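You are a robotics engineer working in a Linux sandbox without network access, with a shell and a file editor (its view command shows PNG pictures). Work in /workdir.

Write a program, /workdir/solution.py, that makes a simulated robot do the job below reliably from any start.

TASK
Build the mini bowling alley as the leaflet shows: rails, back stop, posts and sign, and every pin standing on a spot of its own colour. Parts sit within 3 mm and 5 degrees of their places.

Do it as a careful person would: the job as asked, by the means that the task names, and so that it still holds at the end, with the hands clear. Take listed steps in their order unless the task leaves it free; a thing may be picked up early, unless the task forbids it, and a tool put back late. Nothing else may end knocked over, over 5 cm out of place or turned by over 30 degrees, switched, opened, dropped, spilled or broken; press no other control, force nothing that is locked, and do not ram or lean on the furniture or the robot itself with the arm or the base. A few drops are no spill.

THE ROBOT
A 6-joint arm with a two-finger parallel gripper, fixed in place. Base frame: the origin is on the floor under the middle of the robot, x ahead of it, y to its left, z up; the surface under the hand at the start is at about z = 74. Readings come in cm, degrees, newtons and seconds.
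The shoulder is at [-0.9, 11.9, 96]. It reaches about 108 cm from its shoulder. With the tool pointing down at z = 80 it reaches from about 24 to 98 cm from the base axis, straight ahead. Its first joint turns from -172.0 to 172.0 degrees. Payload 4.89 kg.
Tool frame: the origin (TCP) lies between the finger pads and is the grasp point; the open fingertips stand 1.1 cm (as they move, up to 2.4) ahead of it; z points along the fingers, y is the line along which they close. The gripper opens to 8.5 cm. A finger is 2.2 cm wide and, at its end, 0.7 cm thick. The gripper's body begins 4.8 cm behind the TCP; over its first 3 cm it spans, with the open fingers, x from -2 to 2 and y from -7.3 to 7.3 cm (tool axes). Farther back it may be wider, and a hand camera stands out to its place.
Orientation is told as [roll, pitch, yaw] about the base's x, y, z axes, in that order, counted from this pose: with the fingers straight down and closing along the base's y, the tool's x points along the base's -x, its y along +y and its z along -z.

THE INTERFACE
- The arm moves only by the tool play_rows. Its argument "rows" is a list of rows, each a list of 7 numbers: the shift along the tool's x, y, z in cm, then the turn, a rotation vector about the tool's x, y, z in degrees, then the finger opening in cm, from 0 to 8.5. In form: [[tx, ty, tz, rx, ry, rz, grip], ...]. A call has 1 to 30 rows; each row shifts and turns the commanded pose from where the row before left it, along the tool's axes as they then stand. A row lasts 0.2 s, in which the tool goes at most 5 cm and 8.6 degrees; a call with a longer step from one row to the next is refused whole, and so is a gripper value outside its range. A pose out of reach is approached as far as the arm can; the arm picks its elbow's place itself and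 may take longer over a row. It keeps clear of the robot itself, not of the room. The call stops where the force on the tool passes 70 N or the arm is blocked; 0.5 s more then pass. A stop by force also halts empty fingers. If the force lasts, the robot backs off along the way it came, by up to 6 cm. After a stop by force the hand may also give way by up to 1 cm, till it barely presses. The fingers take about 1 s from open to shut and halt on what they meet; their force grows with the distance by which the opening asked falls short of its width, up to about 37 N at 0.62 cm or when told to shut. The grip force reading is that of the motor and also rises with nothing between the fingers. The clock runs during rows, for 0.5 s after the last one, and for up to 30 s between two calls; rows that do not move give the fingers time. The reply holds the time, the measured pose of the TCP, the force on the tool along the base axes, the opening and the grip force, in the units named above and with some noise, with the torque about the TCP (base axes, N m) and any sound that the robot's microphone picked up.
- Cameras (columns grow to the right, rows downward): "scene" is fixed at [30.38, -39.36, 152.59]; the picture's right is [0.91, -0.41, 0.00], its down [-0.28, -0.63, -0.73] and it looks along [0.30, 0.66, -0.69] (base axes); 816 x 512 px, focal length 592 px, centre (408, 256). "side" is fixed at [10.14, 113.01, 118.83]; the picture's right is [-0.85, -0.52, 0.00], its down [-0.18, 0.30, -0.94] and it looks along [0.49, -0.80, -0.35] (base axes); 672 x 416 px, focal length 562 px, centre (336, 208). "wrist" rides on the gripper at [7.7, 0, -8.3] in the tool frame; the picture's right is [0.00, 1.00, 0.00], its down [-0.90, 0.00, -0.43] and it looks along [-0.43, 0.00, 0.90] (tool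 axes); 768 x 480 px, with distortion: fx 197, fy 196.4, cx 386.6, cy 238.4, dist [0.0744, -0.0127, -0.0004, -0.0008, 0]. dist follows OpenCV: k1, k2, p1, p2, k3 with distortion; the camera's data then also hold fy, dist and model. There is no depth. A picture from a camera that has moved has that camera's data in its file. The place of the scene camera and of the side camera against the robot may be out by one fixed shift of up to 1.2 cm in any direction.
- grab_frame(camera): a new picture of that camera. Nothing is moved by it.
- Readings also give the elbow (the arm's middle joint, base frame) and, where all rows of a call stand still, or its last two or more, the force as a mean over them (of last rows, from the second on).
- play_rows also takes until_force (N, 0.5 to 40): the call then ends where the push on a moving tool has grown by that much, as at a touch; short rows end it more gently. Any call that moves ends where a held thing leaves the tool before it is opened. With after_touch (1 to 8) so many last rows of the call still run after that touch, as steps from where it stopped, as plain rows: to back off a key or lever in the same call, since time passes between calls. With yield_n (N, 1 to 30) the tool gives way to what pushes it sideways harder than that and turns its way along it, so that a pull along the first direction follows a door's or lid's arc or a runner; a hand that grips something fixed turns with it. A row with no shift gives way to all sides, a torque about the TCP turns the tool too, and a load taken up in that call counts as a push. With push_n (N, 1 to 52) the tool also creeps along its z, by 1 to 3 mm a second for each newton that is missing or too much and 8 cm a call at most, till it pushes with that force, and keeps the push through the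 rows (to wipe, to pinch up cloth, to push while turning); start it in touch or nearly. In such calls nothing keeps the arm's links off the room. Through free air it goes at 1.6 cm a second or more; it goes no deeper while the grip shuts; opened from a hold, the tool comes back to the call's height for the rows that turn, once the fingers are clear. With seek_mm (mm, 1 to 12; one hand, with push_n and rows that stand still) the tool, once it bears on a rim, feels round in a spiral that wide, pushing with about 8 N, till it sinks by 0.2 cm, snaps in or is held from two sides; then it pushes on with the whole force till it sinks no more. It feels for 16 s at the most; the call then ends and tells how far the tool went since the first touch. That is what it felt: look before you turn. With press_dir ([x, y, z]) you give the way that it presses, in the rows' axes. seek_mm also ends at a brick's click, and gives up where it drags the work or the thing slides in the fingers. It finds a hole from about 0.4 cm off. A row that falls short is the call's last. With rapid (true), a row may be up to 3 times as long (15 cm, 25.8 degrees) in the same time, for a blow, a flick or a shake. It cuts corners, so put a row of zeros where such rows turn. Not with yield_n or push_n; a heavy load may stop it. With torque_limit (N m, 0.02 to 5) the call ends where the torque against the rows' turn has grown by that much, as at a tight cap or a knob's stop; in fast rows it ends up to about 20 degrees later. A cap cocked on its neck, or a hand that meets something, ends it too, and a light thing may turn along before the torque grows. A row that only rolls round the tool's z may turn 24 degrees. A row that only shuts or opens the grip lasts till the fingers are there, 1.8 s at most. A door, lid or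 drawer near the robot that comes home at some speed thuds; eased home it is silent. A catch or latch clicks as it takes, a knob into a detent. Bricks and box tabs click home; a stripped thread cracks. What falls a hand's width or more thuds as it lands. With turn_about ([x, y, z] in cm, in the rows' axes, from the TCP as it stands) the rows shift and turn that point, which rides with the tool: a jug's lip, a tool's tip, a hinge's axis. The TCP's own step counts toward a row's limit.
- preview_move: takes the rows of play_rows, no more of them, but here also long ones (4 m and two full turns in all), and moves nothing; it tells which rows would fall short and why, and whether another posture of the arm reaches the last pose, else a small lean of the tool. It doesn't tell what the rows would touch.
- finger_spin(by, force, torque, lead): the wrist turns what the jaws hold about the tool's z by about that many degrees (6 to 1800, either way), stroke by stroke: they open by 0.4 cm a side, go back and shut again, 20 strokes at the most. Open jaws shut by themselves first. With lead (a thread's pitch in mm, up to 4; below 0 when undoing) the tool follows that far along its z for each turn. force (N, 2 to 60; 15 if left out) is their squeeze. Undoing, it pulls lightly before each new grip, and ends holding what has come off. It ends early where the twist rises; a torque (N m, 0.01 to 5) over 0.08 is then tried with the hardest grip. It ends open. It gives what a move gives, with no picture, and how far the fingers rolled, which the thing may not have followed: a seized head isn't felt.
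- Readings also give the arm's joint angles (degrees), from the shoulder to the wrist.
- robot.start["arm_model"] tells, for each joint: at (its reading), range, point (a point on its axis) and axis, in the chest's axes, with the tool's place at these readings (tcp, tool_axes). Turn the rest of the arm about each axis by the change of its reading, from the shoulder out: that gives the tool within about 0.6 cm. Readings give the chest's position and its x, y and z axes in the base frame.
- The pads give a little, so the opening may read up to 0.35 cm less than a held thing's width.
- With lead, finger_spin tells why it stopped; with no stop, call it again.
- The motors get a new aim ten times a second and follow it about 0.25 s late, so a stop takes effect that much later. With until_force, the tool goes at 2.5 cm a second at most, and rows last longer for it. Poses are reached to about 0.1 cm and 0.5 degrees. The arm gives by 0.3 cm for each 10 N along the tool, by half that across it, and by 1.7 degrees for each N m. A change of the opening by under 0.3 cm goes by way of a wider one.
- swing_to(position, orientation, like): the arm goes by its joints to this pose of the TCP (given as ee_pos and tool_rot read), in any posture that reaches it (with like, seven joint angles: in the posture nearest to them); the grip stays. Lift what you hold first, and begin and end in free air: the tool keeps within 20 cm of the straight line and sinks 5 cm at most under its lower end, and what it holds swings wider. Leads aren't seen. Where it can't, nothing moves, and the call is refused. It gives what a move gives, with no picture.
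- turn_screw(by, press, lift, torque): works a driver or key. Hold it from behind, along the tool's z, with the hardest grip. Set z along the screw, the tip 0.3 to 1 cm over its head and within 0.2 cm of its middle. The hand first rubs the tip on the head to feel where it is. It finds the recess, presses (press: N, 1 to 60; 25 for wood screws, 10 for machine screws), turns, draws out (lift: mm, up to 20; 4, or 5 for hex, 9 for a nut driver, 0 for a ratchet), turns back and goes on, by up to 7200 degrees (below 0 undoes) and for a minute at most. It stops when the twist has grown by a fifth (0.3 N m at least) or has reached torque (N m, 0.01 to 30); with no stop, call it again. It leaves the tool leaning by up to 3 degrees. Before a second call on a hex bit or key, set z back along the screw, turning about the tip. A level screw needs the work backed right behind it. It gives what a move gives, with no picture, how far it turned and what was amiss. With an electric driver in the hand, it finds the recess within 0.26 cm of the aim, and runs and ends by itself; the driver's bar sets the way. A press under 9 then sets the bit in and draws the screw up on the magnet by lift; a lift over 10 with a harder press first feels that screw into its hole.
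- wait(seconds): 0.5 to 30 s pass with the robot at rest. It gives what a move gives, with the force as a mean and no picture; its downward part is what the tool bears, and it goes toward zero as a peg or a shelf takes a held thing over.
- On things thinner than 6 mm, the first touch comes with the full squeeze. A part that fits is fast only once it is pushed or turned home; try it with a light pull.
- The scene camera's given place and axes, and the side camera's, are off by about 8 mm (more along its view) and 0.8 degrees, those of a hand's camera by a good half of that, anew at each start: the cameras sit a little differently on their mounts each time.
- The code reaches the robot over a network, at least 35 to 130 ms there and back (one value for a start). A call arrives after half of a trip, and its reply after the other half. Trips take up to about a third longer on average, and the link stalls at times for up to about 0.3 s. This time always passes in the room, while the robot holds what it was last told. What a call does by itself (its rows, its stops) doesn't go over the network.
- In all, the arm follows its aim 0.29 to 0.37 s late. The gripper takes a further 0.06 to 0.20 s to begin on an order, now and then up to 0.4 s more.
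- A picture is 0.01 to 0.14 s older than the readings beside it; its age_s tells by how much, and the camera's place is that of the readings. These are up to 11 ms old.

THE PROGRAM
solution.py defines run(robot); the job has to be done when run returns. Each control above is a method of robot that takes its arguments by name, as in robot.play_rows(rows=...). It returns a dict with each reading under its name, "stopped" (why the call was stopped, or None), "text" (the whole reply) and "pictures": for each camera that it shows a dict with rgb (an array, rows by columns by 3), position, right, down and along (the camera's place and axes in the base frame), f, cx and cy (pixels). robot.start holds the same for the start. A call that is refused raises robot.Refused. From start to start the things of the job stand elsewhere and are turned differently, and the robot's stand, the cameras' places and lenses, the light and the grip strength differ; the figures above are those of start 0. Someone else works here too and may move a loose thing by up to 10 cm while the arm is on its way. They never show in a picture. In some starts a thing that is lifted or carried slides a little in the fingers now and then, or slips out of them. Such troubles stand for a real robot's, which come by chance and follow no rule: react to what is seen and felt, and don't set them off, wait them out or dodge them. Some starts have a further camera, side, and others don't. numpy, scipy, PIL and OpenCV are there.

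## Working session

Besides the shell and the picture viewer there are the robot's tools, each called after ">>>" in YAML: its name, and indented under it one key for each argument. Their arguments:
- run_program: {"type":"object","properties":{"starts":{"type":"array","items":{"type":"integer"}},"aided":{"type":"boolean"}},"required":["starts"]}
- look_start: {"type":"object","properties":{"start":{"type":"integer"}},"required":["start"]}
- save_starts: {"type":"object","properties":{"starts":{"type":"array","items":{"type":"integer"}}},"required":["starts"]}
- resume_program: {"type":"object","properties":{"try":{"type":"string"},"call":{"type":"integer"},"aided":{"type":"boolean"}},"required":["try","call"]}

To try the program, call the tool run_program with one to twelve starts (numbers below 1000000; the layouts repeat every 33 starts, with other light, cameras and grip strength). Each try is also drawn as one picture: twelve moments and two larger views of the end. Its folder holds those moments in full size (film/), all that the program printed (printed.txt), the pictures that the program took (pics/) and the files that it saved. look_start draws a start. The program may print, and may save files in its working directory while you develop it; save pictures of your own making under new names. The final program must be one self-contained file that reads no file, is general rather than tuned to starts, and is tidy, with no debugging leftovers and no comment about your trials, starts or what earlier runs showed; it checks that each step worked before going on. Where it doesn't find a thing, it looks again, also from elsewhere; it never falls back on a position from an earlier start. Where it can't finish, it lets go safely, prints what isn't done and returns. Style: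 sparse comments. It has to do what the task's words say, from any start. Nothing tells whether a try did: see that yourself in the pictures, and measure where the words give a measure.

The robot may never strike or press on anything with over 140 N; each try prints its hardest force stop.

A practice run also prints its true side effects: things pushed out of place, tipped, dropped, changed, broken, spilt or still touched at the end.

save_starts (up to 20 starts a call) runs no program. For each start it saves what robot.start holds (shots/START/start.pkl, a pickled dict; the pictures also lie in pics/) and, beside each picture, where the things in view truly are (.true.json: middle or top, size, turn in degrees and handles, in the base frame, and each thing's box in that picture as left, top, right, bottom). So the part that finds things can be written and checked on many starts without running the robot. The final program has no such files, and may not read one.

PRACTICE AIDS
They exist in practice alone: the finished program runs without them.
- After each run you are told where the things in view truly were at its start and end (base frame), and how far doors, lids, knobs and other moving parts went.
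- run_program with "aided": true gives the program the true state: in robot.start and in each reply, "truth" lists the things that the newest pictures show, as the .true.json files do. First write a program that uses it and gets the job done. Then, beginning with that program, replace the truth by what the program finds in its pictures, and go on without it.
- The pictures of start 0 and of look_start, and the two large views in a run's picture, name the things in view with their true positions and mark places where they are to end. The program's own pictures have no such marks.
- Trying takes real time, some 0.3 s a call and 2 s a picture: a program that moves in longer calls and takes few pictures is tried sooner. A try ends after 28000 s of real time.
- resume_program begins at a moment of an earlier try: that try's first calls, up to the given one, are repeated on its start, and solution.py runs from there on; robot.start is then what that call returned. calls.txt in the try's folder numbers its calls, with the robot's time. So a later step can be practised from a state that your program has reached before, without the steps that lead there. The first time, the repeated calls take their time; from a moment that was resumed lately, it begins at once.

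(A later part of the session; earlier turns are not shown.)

```bash
cd /workdir && cat p/70_job.py
```

```text
# ---------------------------------------------------------------- the job

class Place:
    def __init__(self, name, kind, at, yaw=0):
        self.name, self.kind, self.pose = name, kind, Pose(at, turn(yaw * Z))


SIDES = ((-1, 'left'), (1, 'right'))
RAIL_PLACES = [Place(f'{name} rail', RAIL, (side * GROOVE_X, GROOVE_MIDDLE, -GROOVE_DEPTH), 90) for side, name in SIDES]
BACK_PLACE = Place('back stop', BACK_STOP, (0, SLOT_Y, 0))
POST_PLACES = [Place(f'{name} post', POST, (side * HOLE_X, HOLE_Y, 0)) for side, name in SIDES]
SIGN_PLACE = Place('sign', SIGN, (0, HOLE_Y, POST.length - SLEEVE_DEPTH))
PIN_PLACES = [Place(f'{colour} pin on spot {i + 1}', PINS[colour], SPOTS[i]) for i, colour in enumerate(SPOT_COLOURS)]
STAGES = [RAIL_PLACES, [BACK_PLACE], POST_PLACES, [SIGN_PLACE], PIN_PLACES[:7], PIN_PLACES[7:]]
PARKING = np.array([(0, 11, 0), (-4.5, 16, 0), (4.5, 16, 0), (-4.5, 7, 0), (4.5, 7, 0)])
TABLE_PATCH = (84, 132)


class Job(Room):
    def build(self):
        self.find_lane()
        for stage in STAGES:
            self.work_on(stage)
        for _ in range(3):
            self.inspect()
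            if not self.empty(PIN_PLACES):
                break
            self.work_on(PIN_PLACES)

    def empty(self, places):
        return [place for place in places if not any(thing.place is place for thing in self.things)]

    def loose(self, kind):
        return [thing for thing in self.things if thing.kind is kind and not thing.place]

    def work_on(self, stage):
        kind = stage[0].kind
        if self.empty({BACK_STOP: RAIL_PLACES, SIGN: POST_PLACES}.get(kind, [])):
            return
        step = self.set_post if kind is POST else self.set_pin if isinstance(kind, Rod) else self.set_panel
        setbacks = 0
        if stage is STAGES[4]:
            self.look_at_lane()
        for _ in range(6 * len(stage)):
            if not self.empty(stage) or setbacks > 3 + len(stage) // 2:
                break
            try:
                step(self.empty(stage))
            except Trouble as trouble:
                print(f'{kind.name if len(stage) < 3 else "pin"}: {trouble}')
                setbacks += 1
                self.let_go()
                self.look_again(kind, setbacks)

    # ---- looking

    def find_lane(self):
        """Finds the lane, fits the camera's place on the hand to it, and surveys the table."""
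        middle = np.r_[self.kin.base[:2] + [25, 0], TABLE + LANE_RISE]
        views = [View(picture) for picture in self.arm.robot.start['pictures'].values()]
        score, lane = max((search_lane(view, middle, 90, 0.6) for view in views), key=lambda found: found[0])
        for direction in (0, 35, 70, -35, -70):
            if score > 0.42:
                break
            point = np.r_[self.kin.base[:2], middle[2]] + 58 * heading(direction)
            for view in self.pictures([(point + 38 * Z, point)]):
                score, lane = search_lane(view, point, 60, 0.5)
        if score <= 0.42:
            raise Trouble('the lane is not in sight')
        views, lanes = [], []
        for facing, back, height, lean in ((0, 0, 24, 0), (-85, 7, 21, 22), (-85, -5, 21, -18), (0, 7, 21, 22),
                                           (85, -5, 21, -18), (85, 7, 21, 22)):
            hub = lane.at(SPOTS.mean(0))
            ahead = heading(bearing(self.outward(hub)) + facing)
            R = turn(lean * np.cross(ahead, Z)) @ axes(-Z, -ahead)
            tool = Pose(hub + height * Z - back * ahead - R @ self.arm.mount.p, R)
            if self.kin.spare(tool.p, R) > 0:
                self.travel(tool)
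                view = self.arm.picture()
                score, found = search_lane(view, hub, 16, 0.25)
                if score > 0.42:
                    lane = found
                    views.append(view)
                    lanes.append(lane)
        self.calibrate(views, lanes)
        self.go(self.arm.aim.moved((TABLE + 22 - self.arm.aim.p[2]) * Z))
        survey = self.sweep(0)
        self.calibrate(views + survey, [self.lane] * len(views + survey))
        leaflet = find_leaflet(survey)
        if leaflet:
            self.fence_off(*leaflet)
        self.take_stock(survey)

    def calibrate(self, views, lanes):
        fitted = views and calibrate(views, lanes, self.arm.mount)
        if not fitted:
            raise Trouble('the spots could not be measured')
        self.arm.mount, self.lane = fitted

    def sweep(self, variant):
        """Pictures of all the table round the lane; each variant takes them from other places."""
        columns = np.array([-8, 4, 16]) - 7 * (variant % 3)
        rows = np.arange(-48, 53, 14) + 7 * (variant % 2)
        rows = rows if self.lane.local(self.arm.aim.p)[1] < 0 else rows[::-1]
        points = self.lane.at([(x, y, 0) for i, y in enumerate(rows) for x in columns[::1 if i % 2 else -1]])
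        facings = bearing(self.lane.y) + np.array([0, 180])
        return self.pictures([(point + 28 * Z, point) for point in points], facings=facings, leans=(0,)) \
            if variant == 0 else self.pictures([(point + 30 * Z, point) for point in points])

    def take_stock(self, views):
        """Finds anew all that is not yet in its place."""
        self.things = update_pins(views, self.lane, self.lane, TABLE_PATCH,
                                  [thing for thing in self.things if thing.place or thing.kind in PINS.values()])
        if self.empty(RAIL_PLACES + [BACK_PLACE]):
            speckle = Volume(views, View.speckle, self.lane, TABLE_PATCH)
            self.things += find_panels(speckle, RAIL, len(self.empty(RAIL_PLACES)), self.things)
            self.things += find_panels(speckle, BACK_STOP, len(self.empty([BACK_PLACE])), self.things)
        if self.empty(POST_PLACES):
            self.things += find_posts(views, self.lane, self.lane, TABLE_PATCH, len(self.empty(POST_PLACES)), self.things)
        if self.empty([SIGN_PLACE]):
            self.things += find_sign(views, self.lane, TABLE_PATCH)

    def look_again(self, kind, setbacks):
        if kind in PINS.values():
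            self.look_at_pins(np.r_[self.arm.aim.p[:2], TABLE + 4])
            if sum(thing.kind in PINS.values() for thing in self.things) == len(SPOTS):
                return
        views = self.sweep(setbacks)
        self.follow_lane(views)
        self.take_stock(views)

    def look_at_lane(self):
        hub = self.lane.at(SPOTS.mean(0))
        for eye in ((0, 6, 24), (0, 14, 26), (-6, 8, 30)):
            if self.follow_lane(self.pictures([(hub + self.lane.R @ eye, hub)])):
                return

    def look_at_pins(self, point):
        views = self.look_round(point)
        if views:
            self.follow_lane(views)
            self.things = update_pins(views, self.lane, Pose(point), (50, 50), self.things)
            self.judge_pins()

    def judge_pins(self):
        for pin in self.things:
            if pin.kind in PINS.values():
                foot = self.lane.local(pin.pose.p)
                homes = [place for place in PIN_PLACES if place.kind is pin.kind and norm((foot - place.pose.p)[:2]) < 0.2]
                pin.place = homes[0] if homes and angle_between(pin.pose.z, Z) < 4 else None

    def look_at_panel(self, panel):
        """Measures a panel from places straight over its top edge. Returns whether it showed there."""
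        kind, views, taken = panel.kind, [], 0
        for i, height in enumerate(np.repeat(np.arange(11 + kind.half / 2.4, 32, 3), 2)):
            below = panel.pose.at(kind.top(kind.grip_at / 3) + (4.5 if i % 2 else -4.5) * X)
            facings = bearing(panel.pose.y) + np.add.outer([0, 180], [0, 15, -15]).ravel()
            ends = panel.pose.at(kind.top(kind.ends + [-1, 1]))
            for view in self.pictures([(below + height * Z, ends)], facings=facings, leans=(0, 15), pulls=(0,)):
                self.follow_lane([view])
                taken, pose = taken + 1, kind.line_up(view, panel.pose, (1.0, 0.5))
                if pose:
                    panel.pose = pose
                    views += [view] if abs(pose.local(view.pose.p)[1]) < 0.9 else []
            pose = len(views) > 1 and kind.locate(views, panel.pose)
            if pose:
                panel.pose = pose
                return True
            if taken - len(views) > 2:
                break
        return False

    def look_at_post(self, post):
        views = self.look_round(post.middle, 3)
        post.pose, support = fit_at_rest(views, post)
        post.rechecked = True
        if support < 0.25 or has_gone(views, post):
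            raise Trouble('it does not show where it was')

    def look_at_load(self):
        """Measures how the held thing sits in the fingers, and returns its pose."""
        view = self.arm.picture()
        self.follow_lane([view])
        pose = self.held.kind.locate_held(view, self.load, self.grip.at(PAD), self.first_sight)
        if pose:
            self.grip = pose.inverse() @ self.arm.pose
        return self.load

    @property
    def load(self):
        return self.arm.pose @ self.grip.inverse()

    def inspect(self):
        self.look_at_pins(self.lane.at(SPOTS.mean(0) + 3 * Y + 4 * Z))

    # ---- taking and letting go

    def take(self, thing, tool, back, lift):
        """Goes in from `back` beside the tool's pose, grips the thing and lifts it."""
        self.travel(tool.moved(back))
        opening = self.arm.grip
        reached = self.arm.move(tool, step=0.5, force=6)
        if reached:
            met = thing.pose.inverse() @ self.arm.pose
            self.arm.hand(0)
        if not reached or not self.gripping(thing):
            self.arm.hand(opening)
            self.go(tool.moved(back))
            raise Trouble('it was not between the fingers' if reached else 'the hand met something on its way in')
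        meant = thing.pose.inverse() @ tool
        self.held, self.origin, thing.place = thing, self.arm.aim, None
        self.grip = Pose(met.p * [1, 0, 1], meant.R @ turn(rotvec_of(meant.R.T @ met.R) * Y))
        self.first_sight = self.arm.picture(), self.load
        if lift:
            self.go(self.arm.aim.moved(lift * Z), step=1.2)

    def gripping(self, thing):
        low, high = thing.kind.gauge
        return low < self.arm.opening < high

    def lower(self, goal, force, gentle=1.0):
        """Lowers the load till it bears, slowly over the last stretch. Returns how far above the goal it stopped."""
        if self.arm.aim.p[2] < goal.p[2] + gentle or self.arm.move(goal.moved(gentle * Z), step=0.5, force=force):
            self.arm.move(goal.moved(-0.5 * Z), step=0.2, force=force)
        if not self.gripping(self.held):
            raise Trouble('it slipped out')
        return self.arm.pose.p[2] - goal.p[2]

    def release(self, back, opening=None):
        thing, self.held = self.held, None
        thing.pose = self.load
        self.arm.hand(opening or thing.kind.opening)
        self.go(self.arm.aim.moved(back), step=1.5)

    def let_go(self):
        """Puts back what the hand still holds, and draws the hand clear."""
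        self.arm.play(np.zeros((2, 6)))
        if self.held and self.gripping(self.held):
            try:
                self.go(self.arm.aim.moved(4 * Z))
                self.travel(self.origin.moved(6 * Z))
                self.lower(self.origin, 6)
            except Trouble:
                self.arm.move(self.arm.aim.moved(-20 * Z), force=5)
            self.release(-4 * self.arm.aim.z)
        elif self.held:
            self.things.remove(self.held)
            self.held = None
        self.arm.move(self.arm.aim.moved(max(TABLE + 14 - self.arm.aim.p[2], 0) * Z), force=10)

    def best_setting(self, poses, grip, rise, opening):
        """Of these poses for a thing, the one that leaves the hand most room, as (room, pose)."""
        held, self.held = self.held, None
        others, self.things = self.things, [thing for thing in self.things if thing is not held]
        tools = [pose @ grip for pose in poses]
        rooms = np.minimum(self.rate(tools, rise * Z, opening), self.rate(tools, [-5 * tool.z for tool in tools], opening))
        self.held, self.things = held, others
        turning = [self.kin.between(self.arm.aim, tool, 1)[2] for tool in tools]
        best = np.argmax(np.minimum(rooms, 1.2) - np.array(turning) / 1000)
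        return rooms[best], poses[best]

    # ---- rails, back stop and sign

    def plan_panel(self, panel, place):
        """The best way to take a panel to its place, as (room, tool's pose in the panel's frame, yaw at the place)."""
        kind, options = panel.kind, []
        for side, yaw, depth in itertools.product((-1, 1), (0,) if kind is RAIL else (0, 180), (0.1, 1.0)):
            grip = Pose(kind.top(kind.grip_at) - depth * Z, axes(-Z, side * X))
            tool, goal = panel.pose @ grip, self.lane @ place.pose @ Pose(R=turn(yaw * Z)) @ grip
            room = min(self.rate([tool], 6 * Z, kind.opening, TABLE, panel)[0], self.rate([goal], 6 * Z, kind.opening, target=panel)[0])
            options.append((min(room, 0.8) - self.kin.between(tool, goal, 1)[2] / 2000 - 0.1 * side + 0.1 * depth, grip, yaw))
        return max(options, key=lambda option: option[0])

    def set_panel(self, places):
        """One move toward filling these places: checks a panel that was just set, sets it true, or fetches one."""
        kind = places[0].kind
        pairs = [(panel, place) for place in places for panel in self.loose(kind)]
        near = [pair for pair in pairs if norm(self.offset(*pair).mean(0)) < 2.5]
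        if not pairs:
            raise Trouble('not found')
        panel, place = near[0] if near else max(pairs[:len(self.loose(kind))], key=lambda pair: self.plan_panel(*pair)[0])
        if not self.look_at_panel(panel):
            raise Trouble('it does not show where it was')
        off = self.offset(panel, place)
        if (np.abs(off.mean(0)) < kind.slack).all() and (np.abs(off[:, 1:]) < (0.55, 0.45)).all():
            panel.place = place
            return
        engaged = np.abs(off[:, :2]).max() < 1.0 and off[:, 2].max() < kind.travel - 0.35
        room, grip, yaw = self.plan_panel(panel, place)
        if room < -0.6:
            raise Trouble('no room for the hand')
        target = place.pose @ Pose(R=turn(yaw * Z))
        self.arm.grip = kind.opening
        if engaged:
            goal = self.lane @ target
            panel.pose = goal @ Pose(goal.local(panel.pose.p) * [1, 0, 1])
        self.take(panel, panel.pose @ grip, 4 * Z, lift=0 if engaged else 6)
        if not engaged:
            self.travel((self.lane @ target @ self.grip).moved((kind.travel + 3) * Z))
        self.seat(target, engaged)
        self.release(5 * Z)

    def offset(self, panel, place):
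        """How far the ends of a panel's top edge lie from where they belong, in the place's axes."""
        ends = panel.kind.top(panel.kind.ends)
        found = (self.lane @ place.pose).local(panel.pose.at(ends))
        return (found if panel.kind is RAIL else found[np.argsort(found[:, 0])]) - ends

    def seat(self, target, engaged):
        """Lets the held panel down into its place, and leaves it standing true there."""
        kind = self.held.kind
        load, shift = self.load if engaged else self.look_at_load(), 0.0
        for attempt in range(7):
            height = (self.lane @ target).local(load.p)[2] if engaged else kind.travel + 0.7
            goal = self.lane @ target @ Pose(shift * X) @ self.grip
            self.go(goal.moved(height * Z))
            self.lower(goal, kind.push * (1 + 0.7 * engaged), gentle=kind.travel + 0.4)
            load = self.look_at_load()
            if (self.lane @ target).local(load.at(kind.grip_at * X))[2] > 0.33 and kind is not BACK_STOP:
                self.arm.feel_for_gap(10, 4)
                load = self.look_at_load()
            foot = (self.lane @ target).local(load.at([-kind.half * X, kind.half * X]))
            along, _, height = foot.mean(0)
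            if height < 0.25 and (foot[:, 2].max() < 0.45 or attempt > 1):
                self.go(self.lane @ target @ Pose([np.clip(along, -0.1, 0.1) * (kind is RAIL), 0, height]) @ self.grip)
                return
            engaged = kind is BACK_STOP and height < 2.0
            if not engaged:
                self.go(self.arm.aim.moved((kind.travel + 0.7 - foot[:, 2].min()) * Z))
                riding = foot[0, 2] - foot[1, 2]
                shift = shift + 0.15 * np.sign(riding) if abs(riding) > 0.4 and kind is RAIL else 0.1 * (attempt + 1) * (-1) ** attempt
        raise Trouble('it does not go in')

    # ---- posts and pins

    def rod_picks(self, rod):
        """The best way to take a rod at each tilt of the hand from its axis, as {tilt: (room, tool, back, opening)}."""
        kind, picks = rod.kind, {}
        if rod.upright:
            frames, tilts = [rod.pose @ Pose(R=turn(yaw * Z)) for yaw in range(0, 360, 15)], (0, 15, -15, 30, -30, 45, -45)
        else:
            frames, tilts = [Pose(rod.pose.p, axes(rod.pose.z, Z))], (45, 55, 65, 90, 115, 130)
            frames += [Pose(rod.pose.p, axes(rod.pose.z, -Z))]
            tilts += tuple(-tilt for tilt in tilts)
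        for tilt in tilts:
            tools = [frame @ kind.grip(tilt) for frame in frames]
            tools = [tool for tool in tools if tool.z[2] < -0.5]
            lowest = np.array([tool.at([[-1.1, 0, 2.4], [1.1, 0, 2.4]])[:, 2].min() for tool in tools])
            tools = [tool.moved(max(rod.floor + 0.3 - low, 0) * Z) for tool, low in zip(tools, lowest)]
            backs = [tool.z * max(TABLE + 12 - tool.p[2], 5) / tool.z[2] for tool in tools]
            turning = np.array([self.kin.between(self.arm.aim, tool, 1)[2] for tool in tools])
            for opening in (kind.opening, kind.opening - 1.2):
                rooms = self.rate(tools, backs, opening, rod.floor - 1, rod) - 0.3 * (kind.opening - opening)
                best = np.argmax(np.minimum(rooms, 1.2) - turning / 1000)
                if rooms[best] > picks.get(tilt, [-0.6])[0]:
                    picks[tilt] = rooms[best], tools[best], backs[best], opening
                if rooms[best] > 0.7:
                    break
            if tilt == 0 and picks.get(0, [0])[0] > 0.9:
                break
        return picks

    def plan_rod(self, rod, picks, poses, least):
        """The best way to bring a rod to one of these poses with that much room, as (merit, rod, pick, pose), or None."""
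        poses, plans = self.free(rod, poses), []
        for tilt, pick in picks.items():
            grip = rod.kind.grip(tilt)
            fitting = [pose for pose in poses if (pose @ grip).z[2] < -0.4]
            if pick[0] >= least and fitting:
                self.held = rod
                room, pose = self.best_setting(fitting, grip, 4, rod.kind.opening)
                self.held = None
                if room >= max(least, 0.2):
                    plans.append((min(pick[0], 1.2) + min(room, 1.2) - abs(tilt) / 60, rod, pick, pose))
        return max(plans, key=lambda plan: plan[0], default=None)

    def free(self, rod, poses):
        others = [thing for thing in self.things if thing is not rod]
        return [pose for pose in poses if not any(Thing(rod.kind, pose).touches(other) for other in others)]

    def standing(self, at):
        return [self.lane @ Pose(at, turn(yaw * Z)) for yaw in range(0, 360, 15)]

    def lying(self, kind):
        poses = []
        for at, yaw, up in itertools.product(PARKING[:3], (90, 135, 45), (1, -1)):
            poses.append(self.lane @ Pose(at - kind.length / 2 * heading(yaw) + kind.radius * Z, axes(heading(yaw), up * Z)))
        return poses

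    def choose_move(self, places):
        """Plans a rod's move to its place, else to where it can be taken better, else that of one in its way."""
        wanted = [rod for kind in dict.fromkeys(place.kind for place in places) for rod in self.loose(kind)]
        if not wanted:
            raise Trouble('not found')
        picks = {}

        def best(rods, poses, least):
            picks.update({rod: self.rod_picks(rod) for rod in rods if rod not in picks})
            plans = [self.plan_rod(rod, picks[rod], poses(rod), least) for rod in rods]
            return max(filter(None, plans), key=lambda plan: plan[0], default=None)

        def park(rods, least):
            rods = [rod for rod in rods if rod.moves < 3]
            for at in PARKING:
                plan = best(rods, lambda rod: self.standing(at), least)
                if plan:
                    return plan
            return best([rod for rod in rods if not rod.upright], lambda rod: self.lying(rod.kind), least)

        blockers = [thing for thing in self.things if isinstance(thing.kind, Rod) and thing not in wanted
                    and (thing.kind is not POST or not thing.place) and any(norm(thing.middle - rod.middle) < 11 for rod in wanted)]
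        for least in (0.4, 0.0, -0.5):
            for kind in dict.fromkeys(place.kind for place in places):
                for place in places:
                    plan = place.kind is kind and best(self.loose(kind), lambda rod: self.standing(place.pose.p), least)
                    if plan:
                        return plan[1:], place
                plan = park(self.loose(kind), least)
                if plan:
                    return plan[1:], None
            plan = park([thing for thing in blockers if not thing.place or least < 0.4], least)
            if plan:
                return plan[1:], None
        raise Trouble('no room for the hand')

    def take_rod(self, rod, pick, lift):
        """Checks from close by that the rod and its neighbours are as expected, and takes it."""
        _, tool, back, self.arm.grip = pick
        self.travel(tool.moved(back))
        view = self.arm.picture()
        pose, support = fit_at_rest([view], rod)
        near = [thing for thing in self.things if thing.kind in PINS.values() and norm(thing.middle - rod.middle) < 16]
        doubt = support < rod.kind.proof or norm(pose.p - rod.pose.p) > 0.9
        if doubt and has_gone([view], rod) or not rod.rechecked and (doubt or any(has_gone([view], thing) for thing in near)):
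            rod.rechecked = True
            raise Trouble('things are not as last seen')
        pose = rod.pose if doubt else pose
        tool = tool.moved(pose.at(rod.kind.grip_at * Z) - rod.pose.at(rod.kind.grip_at * Z))
        rod.pose = Pose(pose.p, axes(pose.z, np.cross(pose.z, tool.y)))
        rod.moves += 1
        self.take(rod, Pose(tool.p, turn(swing(tool.y, -rod.pose.y)) @ tool.R), back, lift)

    def put_rod(self, pose):
        """Stands or lays the held rod on the lane."""
        rod, grip = self.held, self.grip
        if not rod.upright:
            self.travel((pose @ grip).moved(10 * Z))
            self.look_at_load()
            if angle_between(grip.z, self.grip.z) > 5:
                pose = self.other_setting(pose)
        target = self.lane.inverse() @ pose
        goal = pose @ self.grip
        self.travel(goal.moved(3 * Z))
        for attempt in range(4):
            short = self.lower(goal, 4)
            if not self.arm.stopped:
                self.lower(goal.moved(-1.5 * Z), 4)
            if short > 2:
                raise Trouble('something is in its way')
            if norm((self.load.p - pose.p)[:2]) < 0.14 or attempt == 3:
                break
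            self.go(goal.moved((short + 0.8) * Z))
        self.release(-5 * self.arm.aim.z)
        rod.pose, rod.rechecked = self.lane @ target, False

    def other_setting(self, pose):
        """A pose at the same place, or else a free one, that suits the way the rod now sits in the fingers."""
        for at in [self.lane.local(pose.p) * [1, 1, 0], *PARKING]:
            poses = self.free(self.held, self.standing(at))
            room, pose = self.best_setting(poses, self.grip, 4, self.held.kind.opening) if poses else (0, None)
            if room > 0.2:
                return pose
        raise Trouble('it has turned in the fingers')

    def set_pin(self, places):
        (pin, pick, pose), place = self.choose_move(places)
        self.take_rod(pin, pick, lift=5)
        self.put_rod(pose)
        view = self.arm.picture()
        pose, support = fit_at_rest([view], pin, leeway=0.01)
        if support > pin.kind.proof:
            pin.pose = pose
            self.judge_pins()
        if pin.place is not place or support <= pin.kind.proof:
            self.look_at_pins(pin.middle)

    def set_post(self, places):
        for post in self.loose(POST):
            if not post.rechecked:
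                self.look_at_post(post)
        (post, pick, pose), place = self.choose_move(places)
        self.take_rod(post, pick, lift=6)
        if not place:
            return self.put_rod(pose)
        # From the lane's side, the camera sees the post's foot against the mat.
        facing = max((self.lane @ Pose(place.pose.p, turn(yaw * Z)) for yaw in (90, -90)),
                     key=lambda pose: (pose @ self.grip).x @ self.lane.y)
        if self.best_setting([facing], self.grip, HOLE_DEPTH + 5, POST.opening)[0] > 0.5:
            pose = facing
        target = self.lane.inverse() @ pose
        for shifts in HOLE_SEARCH:
            self.travel((self.lane @ target @ self.grip).moved((HOLE_DEPTH + 5) * Z))
            self.look_at_load()
            for shift in shifts:
                goal = self.lane @ target @ Pose((*shift, 0)) @ self.grip
                if self.arm.aim.p[2] < goal.p[2] + HOLE_DEPTH + 3:
                    self.go(goal.moved((HOLE_DEPTH + 0.6) * Z))
                short = self.lower(goal.moved((HOLE_DEPTH - 0.8) * Z), 4, gentle=1.4) - 0.8
                if short < -0.6:
                    self.lower(goal, 10)
                    post.place = place
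                    self.release(7 * Z)
                    post.pose = self.lane @ place.pose
                    return
                self.go(self.arm.aim.moved((0.6 - min(short, 0)) * Z))
                if short > 0.35:
                    self.grip = self.grip.moved(short * Z)
                    break
        raise Trouble('it does not go into its hole')


HOLE_SEARCH = [[(0, 0), (0, 0), (0, 0)], [(0, 0), (0.15, 0), (-0.15, 0)],
               [(0, 0), (0.15, 0.1), (-0.15, -0.1), (0.3, 0), (-0.3, 0), (-0.15, 0.1), (0.15, -0.1)],
               [(x, y) for x in (0, 0.2, -0.2, 0.4, -0.4, 0.6, -0.6) for y in (0, 0.17, -0.17)]]


def run(robot):
    job = Job(robot)
    try:
        job.build()
    except (Trouble, robot.Refused) as trouble:
        print(f'Stopped: {trouble}')
    job.let_go()
    undone = [place.name for stage in STAGES for place in job.empty(stage)]
    print('Not done: ' + ', '.join(undone) if undone else 'The bowling alley is built.')
```

```bash
cd /workdir && cat p/20_arm.py p/30_lane.py p/60_room.py
```

```text
# ---------------------------------------------------------------- the arm

FINGER_BALLS = 22
PAD = np.array([0, 0, 1.0])


def fingertip(opening):
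    """How far the fingertips stand ahead of the TCP."""
    return np.interp(opening, [0, 2, 4, 6, 7.5, 8.5], [2.4, 2.4, 2.25, 1.9, 1.5, 1.1])


def hand_balls(opening):
    """The hand as balls (x, y, z, radius) in the tool's frame; the fingers come first."""
    half, tip = opening / 2, fingertip(opening)
    balls = []
    for side in (-1, 1):
        balls += [(x, side * (half + 0.35), tip - 0.35, 0.35) for x in (-0.75, 0, 0.75)]
        balls += [(x, side * (half + 0.55), tip - z, 0.55) for x in (-0.6, 0.6) for z in (1.1, 1.9, 2.7, 3.5)]
    for side in (-1, 1):
        balls += [(x, side * (half + 1.9), tip - z, 1.15) for x in (-0.6, 0.6) for z in (4.6, 5.9)]
        balls += [(x, side * y, z, 1.5) for x in (-0.5, 0.5) for y in (2.6, 4.8 + half / 4) for z in (-6.0, -7.8)]
    balls += [(0, y, -6.8, 2.0) for y in (-1.5, 1.5)]
    balls += [(0, 0, z, 4.2) for z in (-11, -14, -17, -20)]
    balls += [(x, y, -8.6, 1.9) for x in (5.2, 7.8) for y in (-1.2, 1.2)]
    balls += [(-4.3, y, -8.4, 1.8) for y in (-1, 1)]
    return np.array(balls, float)


class Kinematics:
    """Closed-form reach of the six-joint arm, with its sizes taken from the arm's model."""

    def __init__(self, start):
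        model = start['arm_model']
        chest = Pose(start['chest position'], np.array(start['chest axes']).T)
        base, shoulder, _, elbow, wrist, _, flange = chest.at(model['point'])
        side, down = np.array(model['axis'])[[1, 6]] @ chest.R.T
        tcp = chest.at(model['tcp'])
        self.base = np.r_[base[:2], shoulder[2]]
        self.length = (tcp - wrist) @ down
        centre = tcp - self.length * down
        self.lateral = (centre - base) @ side
        self.link = norm(np.cross(centre - wrist, side))
        upper, lower = norm(np.cross(elbow - shoulder, side)), norm(np.cross(wrist - elbow, side))
        self.span = 25.0, upper + lower - 1.0
        self.roll_zero = 0.0
        self.roll_zero = model['at'][6] - self.solve(tcp, chest.R @ np.array(model['tool_axes']).T)[2]
        self.roll_limit = model['range'][6][1] - 4

    def solve(self, p, R):
        """Reach to spare, the first and the last joint's angles, and the two wrist housings' places."""
        z, y = R[..., 2], R[..., 1]
        centre = p - self.length * z
        out = centre - self.base
        first = bearing(out) - np.degrees(np.arcsin(np.minimum(self.lateral / norm(out[..., :2]), 1)))
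        side = heading(first + 90)
        link = unit(np.cross(z, side))
        housing = centre - self.link * link
        stretch = norm(np.cross(housing - self.base, side))
        spare = np.minimum(self.span[1] - stretch, stretch - self.span[0])
        spare = np.minimum(spare, 40 * (0.88 - np.abs((z * side).sum(-1))))
        roll = np.degrees(np.arctan2((y * link).sum(-1), (y * np.cross(link, z)).sum(-1)))
        return spare, first, wrapped(roll + self.roll_zero), np.stack([centre, housing, housing - 9 * side], -2)

    def spare(self, p, R):
        spare, _, roll, _ = self.solve(p, R)
        return np.minimum(spare, (self.roll_limit - np.abs(roll)) / 2)

    def between(self, a, b, count):
        """Poses from a to b, turning the way that keeps the last joint within its range."""
        lean = swing(a.z, b.z)
        twist = rotvec_of((turn(lean) @ a.R).T @ b.R)[2]
        (_, first_a, roll_a, _), (_, first_b, roll_b, _) = self.solve(a.p, a.R), self.solve(b.p, b.R)
        twist += 360 * np.round((roll_b - roll_a - wrapped(first_b - first_a) - twist) / 360)
        t = np.linspace(0, 1, count + 1)[1:, None]
        return a.p + t * (b.p - a.p), turn(t * lean) @ a.R @ turn(t * twist * Z), norm(lean) + abs(twist)


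class Arm:
    def __init__(self, robot):
        self.robot = robot
        self.kin = Kinematics(robot.start)
        self.read(robot.start)
        self.aim, self.checks, self.grip = self.pose, 1, min(self.opening, 8.5)
        self.mount = self.pose.inverse() @ View(robot.start['pictures']['wrist']).pose

    def read(self, reply):
        R = Rotation.from_euler('xyz', reply['tool_rot'], degrees=True).as_matrix() @ np.diag([-1.0, 1.0, -1.0])
        self.pose = Pose(reply['ee_pos'], R)
        self.opening, self.force = reply['opening'], np.array(reply['ft_force'])
        self.stopped = reply.get('stopped')

    def play(self, rows, **options):
        rows = [[*map(float, row), float(self.grip)] for row in rows]
        self.read(self.robot.play_rows(rows=rows, **options))

    def move(self, *goals, step=3.0, force=None):
        """Goes straight through these poses. Returns False where a touch or a stop ended the move."""
        rows, at = [], self.aim
        for goal in goals:
            sweep = self.kin.between(at, goal, 1)[2]
            count = int(max(norm(goal.p - at.p) / step, sweep / min(7.0, 4 * step))) + 1
            for p, R in zip(*self.kin.between(at, goal, count)[:2]):
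                rows.append((np.r_[at.local(p), rotvec_of(at.R.T @ R)], Pose(p, R)))
                at = rows[-1][1]
            rows += [] if force else [(np.zeros(6), at)]
        for i in range(0, len(rows), 30):
            part = rows[i:i + 30]
            self.play([row for row, _ in part], **({'until_force': force} if force else {}))
            if self.stopped:
                self.aim = self.stop_place([self.aim] + [pose for _, pose in part]) if force else self.pose
                self.checks = min(self.checks, 3 if force else 0)
                return False
            self.aim = part[-1][1]
        if not force:
            self.settle_aim()
        return True

    def stop_place(self, way):
        places = []
        for a, b in zip(way, way[1:]):
            along = unit(b.p - a.p)
            places.append(a.moved(along * np.clip((self.pose.p - a.p) @ along, -0.5, norm(b.p - a.p))))
        return min(places, key=lambda place: norm(place.p - self.pose.p))

    def settle_aim(self):
        """Draws the pose taken for commanded toward the measured one, which scatters about it."""
        off = np.r_[self.aim.local(self.pose.p), rotvec_of(self.aim.R.T @ self.pose.R)]
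        self.checks = 1 if norm(off[:3]) > 0.45 or norm(off[3:]) > 1.0 else min(self.checks + 1, 6)
        self.aim = self.aim.varied(off / self.checks)

    def feel_for_gap(self, push, width):
        self.play(np.zeros((5, 6)), push_n=push, seek_mm=width)
        self.aim, self.checks = self.pose, 0

    def hand(self, opening):
        self.grip = opening
        self.play(np.zeros((1, 6)))

    def picture(self):
        view = View(self.robot.grab_frame(camera='wrist')['pictures']['wrist'])
        view.tool, view.pose = self.pose, self.pose @ self.mount
        half, tip = self.opening / 2, fingertip(self.opening)
        for side in (-1, 1):
            finger = [(x, side * (half + y), z) for x in (-1.4, 1.4) for y in (-0.3, 1.4) for z in (tip + 0.3, -2)]
            links = [(1.6, side * (half + y), z) for y in (-0.5, 3.6) for z in (tip - 3.6, tip - 5)]
            links += [(x, side * y, -6) for x in (-1, 2.4) for y in (0.5, 8)]
            palm = [(x, side * y, z) for x, z in ((-1, -4.6), (2.2, -4.6), (3, -9)) for y in (0, 8)]
            for corners in (finger, links, palm):
                outline = cv2.convexHull(view.pixel(self.pose.at(corners)).astype(np.int32))
                cv2.fillConvexPoly(view.clear, outline, 0)
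        return view


# ---------------------------------------------------------------- the lane

SPOTS = np.array([(4.5 * (i - (3 - row) / 2), -12.88 + 3.897 * row, 0) for row in range(4) for i in range(4 - row)])
SPOT_COLOURS = [ROWS[row] for row in range(4) for _ in range(4 - row)]
SPOT_RADIUS = 1.65
LANE_RISE = 2.3
GROOVE_X, GROOVE_MIDDLE, GROOVE_DEPTH = 9.8, 0.73, 0.9
HOLE_X, HOLE_Y, HOLE_DEPTH = 7.0, -20.0, 3.0
SLOT_Y = -16.75
LANE_BOXES = (((-11, -22, -2), (11, 22, 0)), ((-9, -21.3, 0), (9, -18.7, HOLE_DEPTH)))
SLEEVE_DEPTH = 4.05


def search_lane(view, middle, reach, cell):
    """The best match of the spots' pattern in a picture, as (score from 0 to 1, the lane's pose)."""
    steps = np.arange(-reach, reach, cell)
    points = grid(middle[0] + steps, middle[1] + steps, [middle[2]])[:, :, 0]
    pixels = view.pixel(points)
    inner = disc(1.2 / cell)
    outer = disc(2.7 / cell)
    gap = disc(2.0 / cell)
    outer -= np.pad(gap, (len(outer) - len(gap)) // 2)
    maps = {}
    for colour in ROWS:
        paint = sample(view.paint(colour) * view.clear, pixels)
        maps[colour] = np.maximum(cv2.filter2D(paint, -1, inner / inner.sum()) - 1.5 * cv2.filter2D(paint, -1, outer / outer.sum()), 0)
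    hub, best = SPOTS.mean(0), (0.0, None)
    for angle in np.arange(0, 360, 8 * cell):
        R = turn(angle * Z)
        score = sum(shifted(maps[colour], R @ (spot - hub) / cell) for spot, colour in zip(SPOTS, SPOT_COLOURS))
        if score.max() / len(SPOTS) > best[0]:
            best = score.max() / len(SPOTS), Pose(points[peak(score)] - R @ hub, R)
    return best


def spot_pixels(view, lane):
    """The indices and the pixels of the spots that show whole."""
    found = [(i, find_circle(view, spot, SPOT_RADIUS, (0.5, 0.5, 0.5))) for i, spot in enumerate(lane.at(SPOTS))]
    found = [(i, centre) for i, centre in found if centre is not None
             and view.sample(view.paint(SPOT_COLOURS[i]), centre) > 0.5]
    return [i for i, _ in found], view.pixel(np.reshape([centre for _, centre in found], (-1, 3)))


def calibrate(views, lanes, mount):
    """Fits the camera's place on the hand and the lane's pose to the spots in several views."""
    lane = lanes[0]
    for _ in range(2):
        seen = [spot_pixels(view, guess) for view, guess in zip(views, lanes)]

        def misses(v):
            spots = lane.varied(np.r_[v[6:9], 0, 0, v[9]]).at(SPOTS)
            for view in views:
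                view.pose = view.tool @ mount.varied(v[:6])
            return np.concatenate([(view.pixel(spots[which]) - pixels).ravel()
                                   for view, (which, pixels) in zip(views, seen)] + [0.1 * v[:6]])

        fit = least_squares(misses, np.zeros(10), loss='soft_l1', f_scale=0.3)
        error = np.sqrt(np.mean(misses(fit.x) ** 2))
        mount, lane = mount.varied(fit.x[:6]), lane.varied(np.r_[fit.x[6:9], 0, 0, fit.x[9]])
        lanes = [lane] * len(views)
    good = sum(len(which) >= 6 for which, _ in seen) >= 4 and error < 0.6
    return (mount, lane) if good else None


def track_lane(views, lane):
    """The lane's pose after a small shift on the table, or None where too few spots show."""
    for _ in range(2):
        seen = [(view, *spot_pixels(view, lane)) for view in views]
        if len({i for _, which, _ in seen for i in which}) < 4:
            return None

        def misses(v):
            spots = lane.varied([v[0], v[1], 0, 0, 0, v[2]]).at(SPOTS)
            return np.concatenate([(view.pixel(spots[which]) - pixels).ravel() for view, which, pixels in seen])

        v = least_squares(misses, np.zeros(3), loss='soft_l1', f_scale=0.3).x
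        lane = lane.varied([v[0], v[1], 0, 0, 0, v[2]])
    return lane


# ---------------------------------------------------------------- getting about

class Room:
    """Knows what stands on the table, and takes the hand about without touching it."""

    def __init__(self, robot):
        self.arm = Arm(robot)
        self.kin = self.arm.kin
        self.lane, self.things, self.fixtures = None, [], []
        self.held = self.grip = self.origin = self.first_sight = None

    def fence_off(self, leaflet, half):
        """Keeps the hand off the leaflet, its stand, and the wall and the sill behind them."""
        level = Pose(leaflet.p, axes(Z, leaflet.x))
        self.fixtures = [Solid(leaflet, (-half, 0, 5), (half, 25, 40)), Solid(level, (-half - 5, 4, 0), (half + 5, 30, 4.5)),
                         Solid(level, (-200, 26, 0), (200, 99, 99)), Solid(level, (-200, 21, 28), (200, 99, 99))]

    def clearance(self, p, R, opening, floor, target=None):
        """The least gap, at each of these poses of the tool, between the hand with its load and all else.

        The fingers may touch the target, and they alone may come down to a floor below the mat.
        """
        balls = hand_balls(opening)
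        if self.held:
            load = self.held.kind.balls()
            balls = np.r_[balls, np.c_[self.grip.local(load[:, :3]), load[:, 3]]]
        points = np.concatenate([p[..., None, :] + balls[:, :3] @ np.swapaxes(R, -1, -2), self.kin.solve(p, R)[3]], -2)
        gaps = points[..., 2] - max(floor, MAT)
        gaps[..., :FINGER_BALLS] = points[..., :FINGER_BALLS, 2] - floor
        solids = [(solid, 0) for solid in self.fixtures]
        if self.lane:
            solids += [(Solid(self.lane, *box), 0) for box in LANE_BOXES]
        for thing in self.things:
            if thing is not self.held:
                solids += [(solid, FINGER_BALLS * (thing is target)) for solid in thing.kind.solids(thing.pose)]
        for solid, first in solids:
            if solid.distance(p).min() < 32:
                gaps[..., first:] = np.minimum(gaps[..., first:], solid.distance(points[..., first:, :]))
        return (gaps - np.r_[balls[:, 3], 6, 6, 6]).min(-1)

    def rate(self, tools, backs, opening, floor=MAT, target=None):
        """How much room the hand has on its straight way in to each pose, from `back` beside it; -inf out of reach."""
        p, R = np.array([tool.p for tool in tools]), np.array([tool.R for tool in tools])
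        p = p[:, None] + np.reshape(backs, (-1, 1, 3)) * np.array([0, 0.12, 0.3, 0.6, 1])[:, None]
        R = np.broadcast_to(R[:, None], p.shape + (3,))
        rooms = np.full(len(p), -np.inf)
        within = self.kin.spare(p, R).min(1) > 0.3
        if within.any():
            rooms[within] = self.clearance(p[within], R[within], opening, floor, target).min(1)
        return rooms

    def ways(self, start, goal):
        yield [goal]
        for pull, rise in itertools.product((0, 8, 18), (0, 5, 11, 20)):
            height = max(start.p[2], goal.p[2]) + rise
            yield [end.moved((height - end.p[2]) * Z - pull * self.outward(end.p)) for end in (start, goal)] + [goal]

    def outward(self, point):
        return unit((point - self.kin.base) * [1, 1, 0])

    def travel(self, goal):
        start, options = self.arm.aim, []
        opening = self.arm.opening if self.held else max(self.arm.opening, self.arm.grip)
        for way in self.ways(start, goal):
            legs = [self.kin.between(a, b, int(norm(b.p - a.p) / 1.5 + self.kin.between(a, b, 1)[2] / 5) + 1)
                    for a, b in zip([start] + way, way)]
            p, R = np.concatenate([[start.p]] + [leg[0] for leg in legs]), np.concatenate([[start.R]] + [leg[1] for leg in legs])
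            if self.kin.spare(p, R)[1:].min() < -0.5:
                continue
            gaps = self.clearance(p, R, opening, TABLE + 5)
            wanted = np.minimum(gaps[0] + 0.08 * norm(p - start.p), gaps[-1] + 0.08 * norm(p - goal.p))
            options.append(((gaps - np.minimum(wanted, 1.8)).min(), way))
            if options[-1][0] > -0.15:
                break
        shortfall, way = max(options, key=lambda option: option[0], default=(-np.inf, None))
        if shortfall < -1.2:
            raise Trouble('no free way for the hand')
        self.go(*way, step=3.0 if self.held else 4.5)

    def go(self, *goals, step=2.0):
        if not self.arm.move(*goals, step=step):
            raise Trouble(f'a move was stopped: {self.arm.stopped}')

    def station(self, eye, points, facings=np.arange(0, 360, 30), leans=(0, 20, 40), pulls=np.arange(0, 33, 3)):
        """A pose of the tool that puts the camera at or near `eye` with these points in the open, or None."""
        mount, out = self.arm.mount, self.outward(eye)
        turns = [turn(lean * np.cross(out, Z)) @ axes(-Z, -heading(facing)) for lean in leans for facing in facings]
        wide, tall = (1.0, 0.4) if np.ndim(points) == 1 else (1.55, 0.55)
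        for pull in pulls:
            tools = [Pose(eye - pull * out - R @ mount.p, R) for R in turns]
            sights = np.array([(tool @ mount).local(np.atleast_2d(points)) for tool in tools])
            across, down = sights[..., :2].T / np.maximum(sights[..., 2].T, 1e-3)
            fine = ((np.abs(across) < wide) & (np.abs(down + 0.4) < tall)).all(0)
            fine &= self.rate(tools, 0 * Z, self.arm.grip, TABLE + 5) > 1.5
            if fine.any():
                return min(itertools.compress(tools, fine),
                           key=lambda tool: self.kin.between(self.arm.aim, tool, 1)[2] + 4 * angle_between(tool.z, -Z))

    def pictures(self, sights, **options):
        """Views from as many of these (eye, point) pairs as can be reached."""
        views = []
        for eye, point in sights:
            tool = self.station(eye, point, **options)
            if tool:
                self.travel(tool)
                views.append(self.arm.picture())
        return views

    def look_round(self, point, count=4, height=24):
        first = bearing(self.arm.aim.p - point)
        return self.pictures([(point + 10 * heading(first + 360 * i / count) + height * Z, point) for i in range(count)])

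    def follow_lane(self, views):
        """Takes up any shift of the board, which lies loose, with all that is built on it."""
        lane, hub = track_lane(views, self.lane), self.lane.at(SPOTS.mean(0))
        for view in sorted(views, key=lambda view: norm(view.pose.p - hub))[:2]:
            if not lane:
                score, guess = search_lane(view, hub, 22, 0.3)
                lane = score > 0.3 and track_lane(views, guess)
        if lane and (norm(lane.at(SPOTS) - self.lane.at(SPOTS)).max() > 0.08 or angle_between(lane.x, self.lane.x) > 0.3):
            for thing in self.things:
                if thing.place:
                    thing.pose = lane @ self.lane.inverse() @ thing.pose
            self.lane = lane
        return bool(lane)
```

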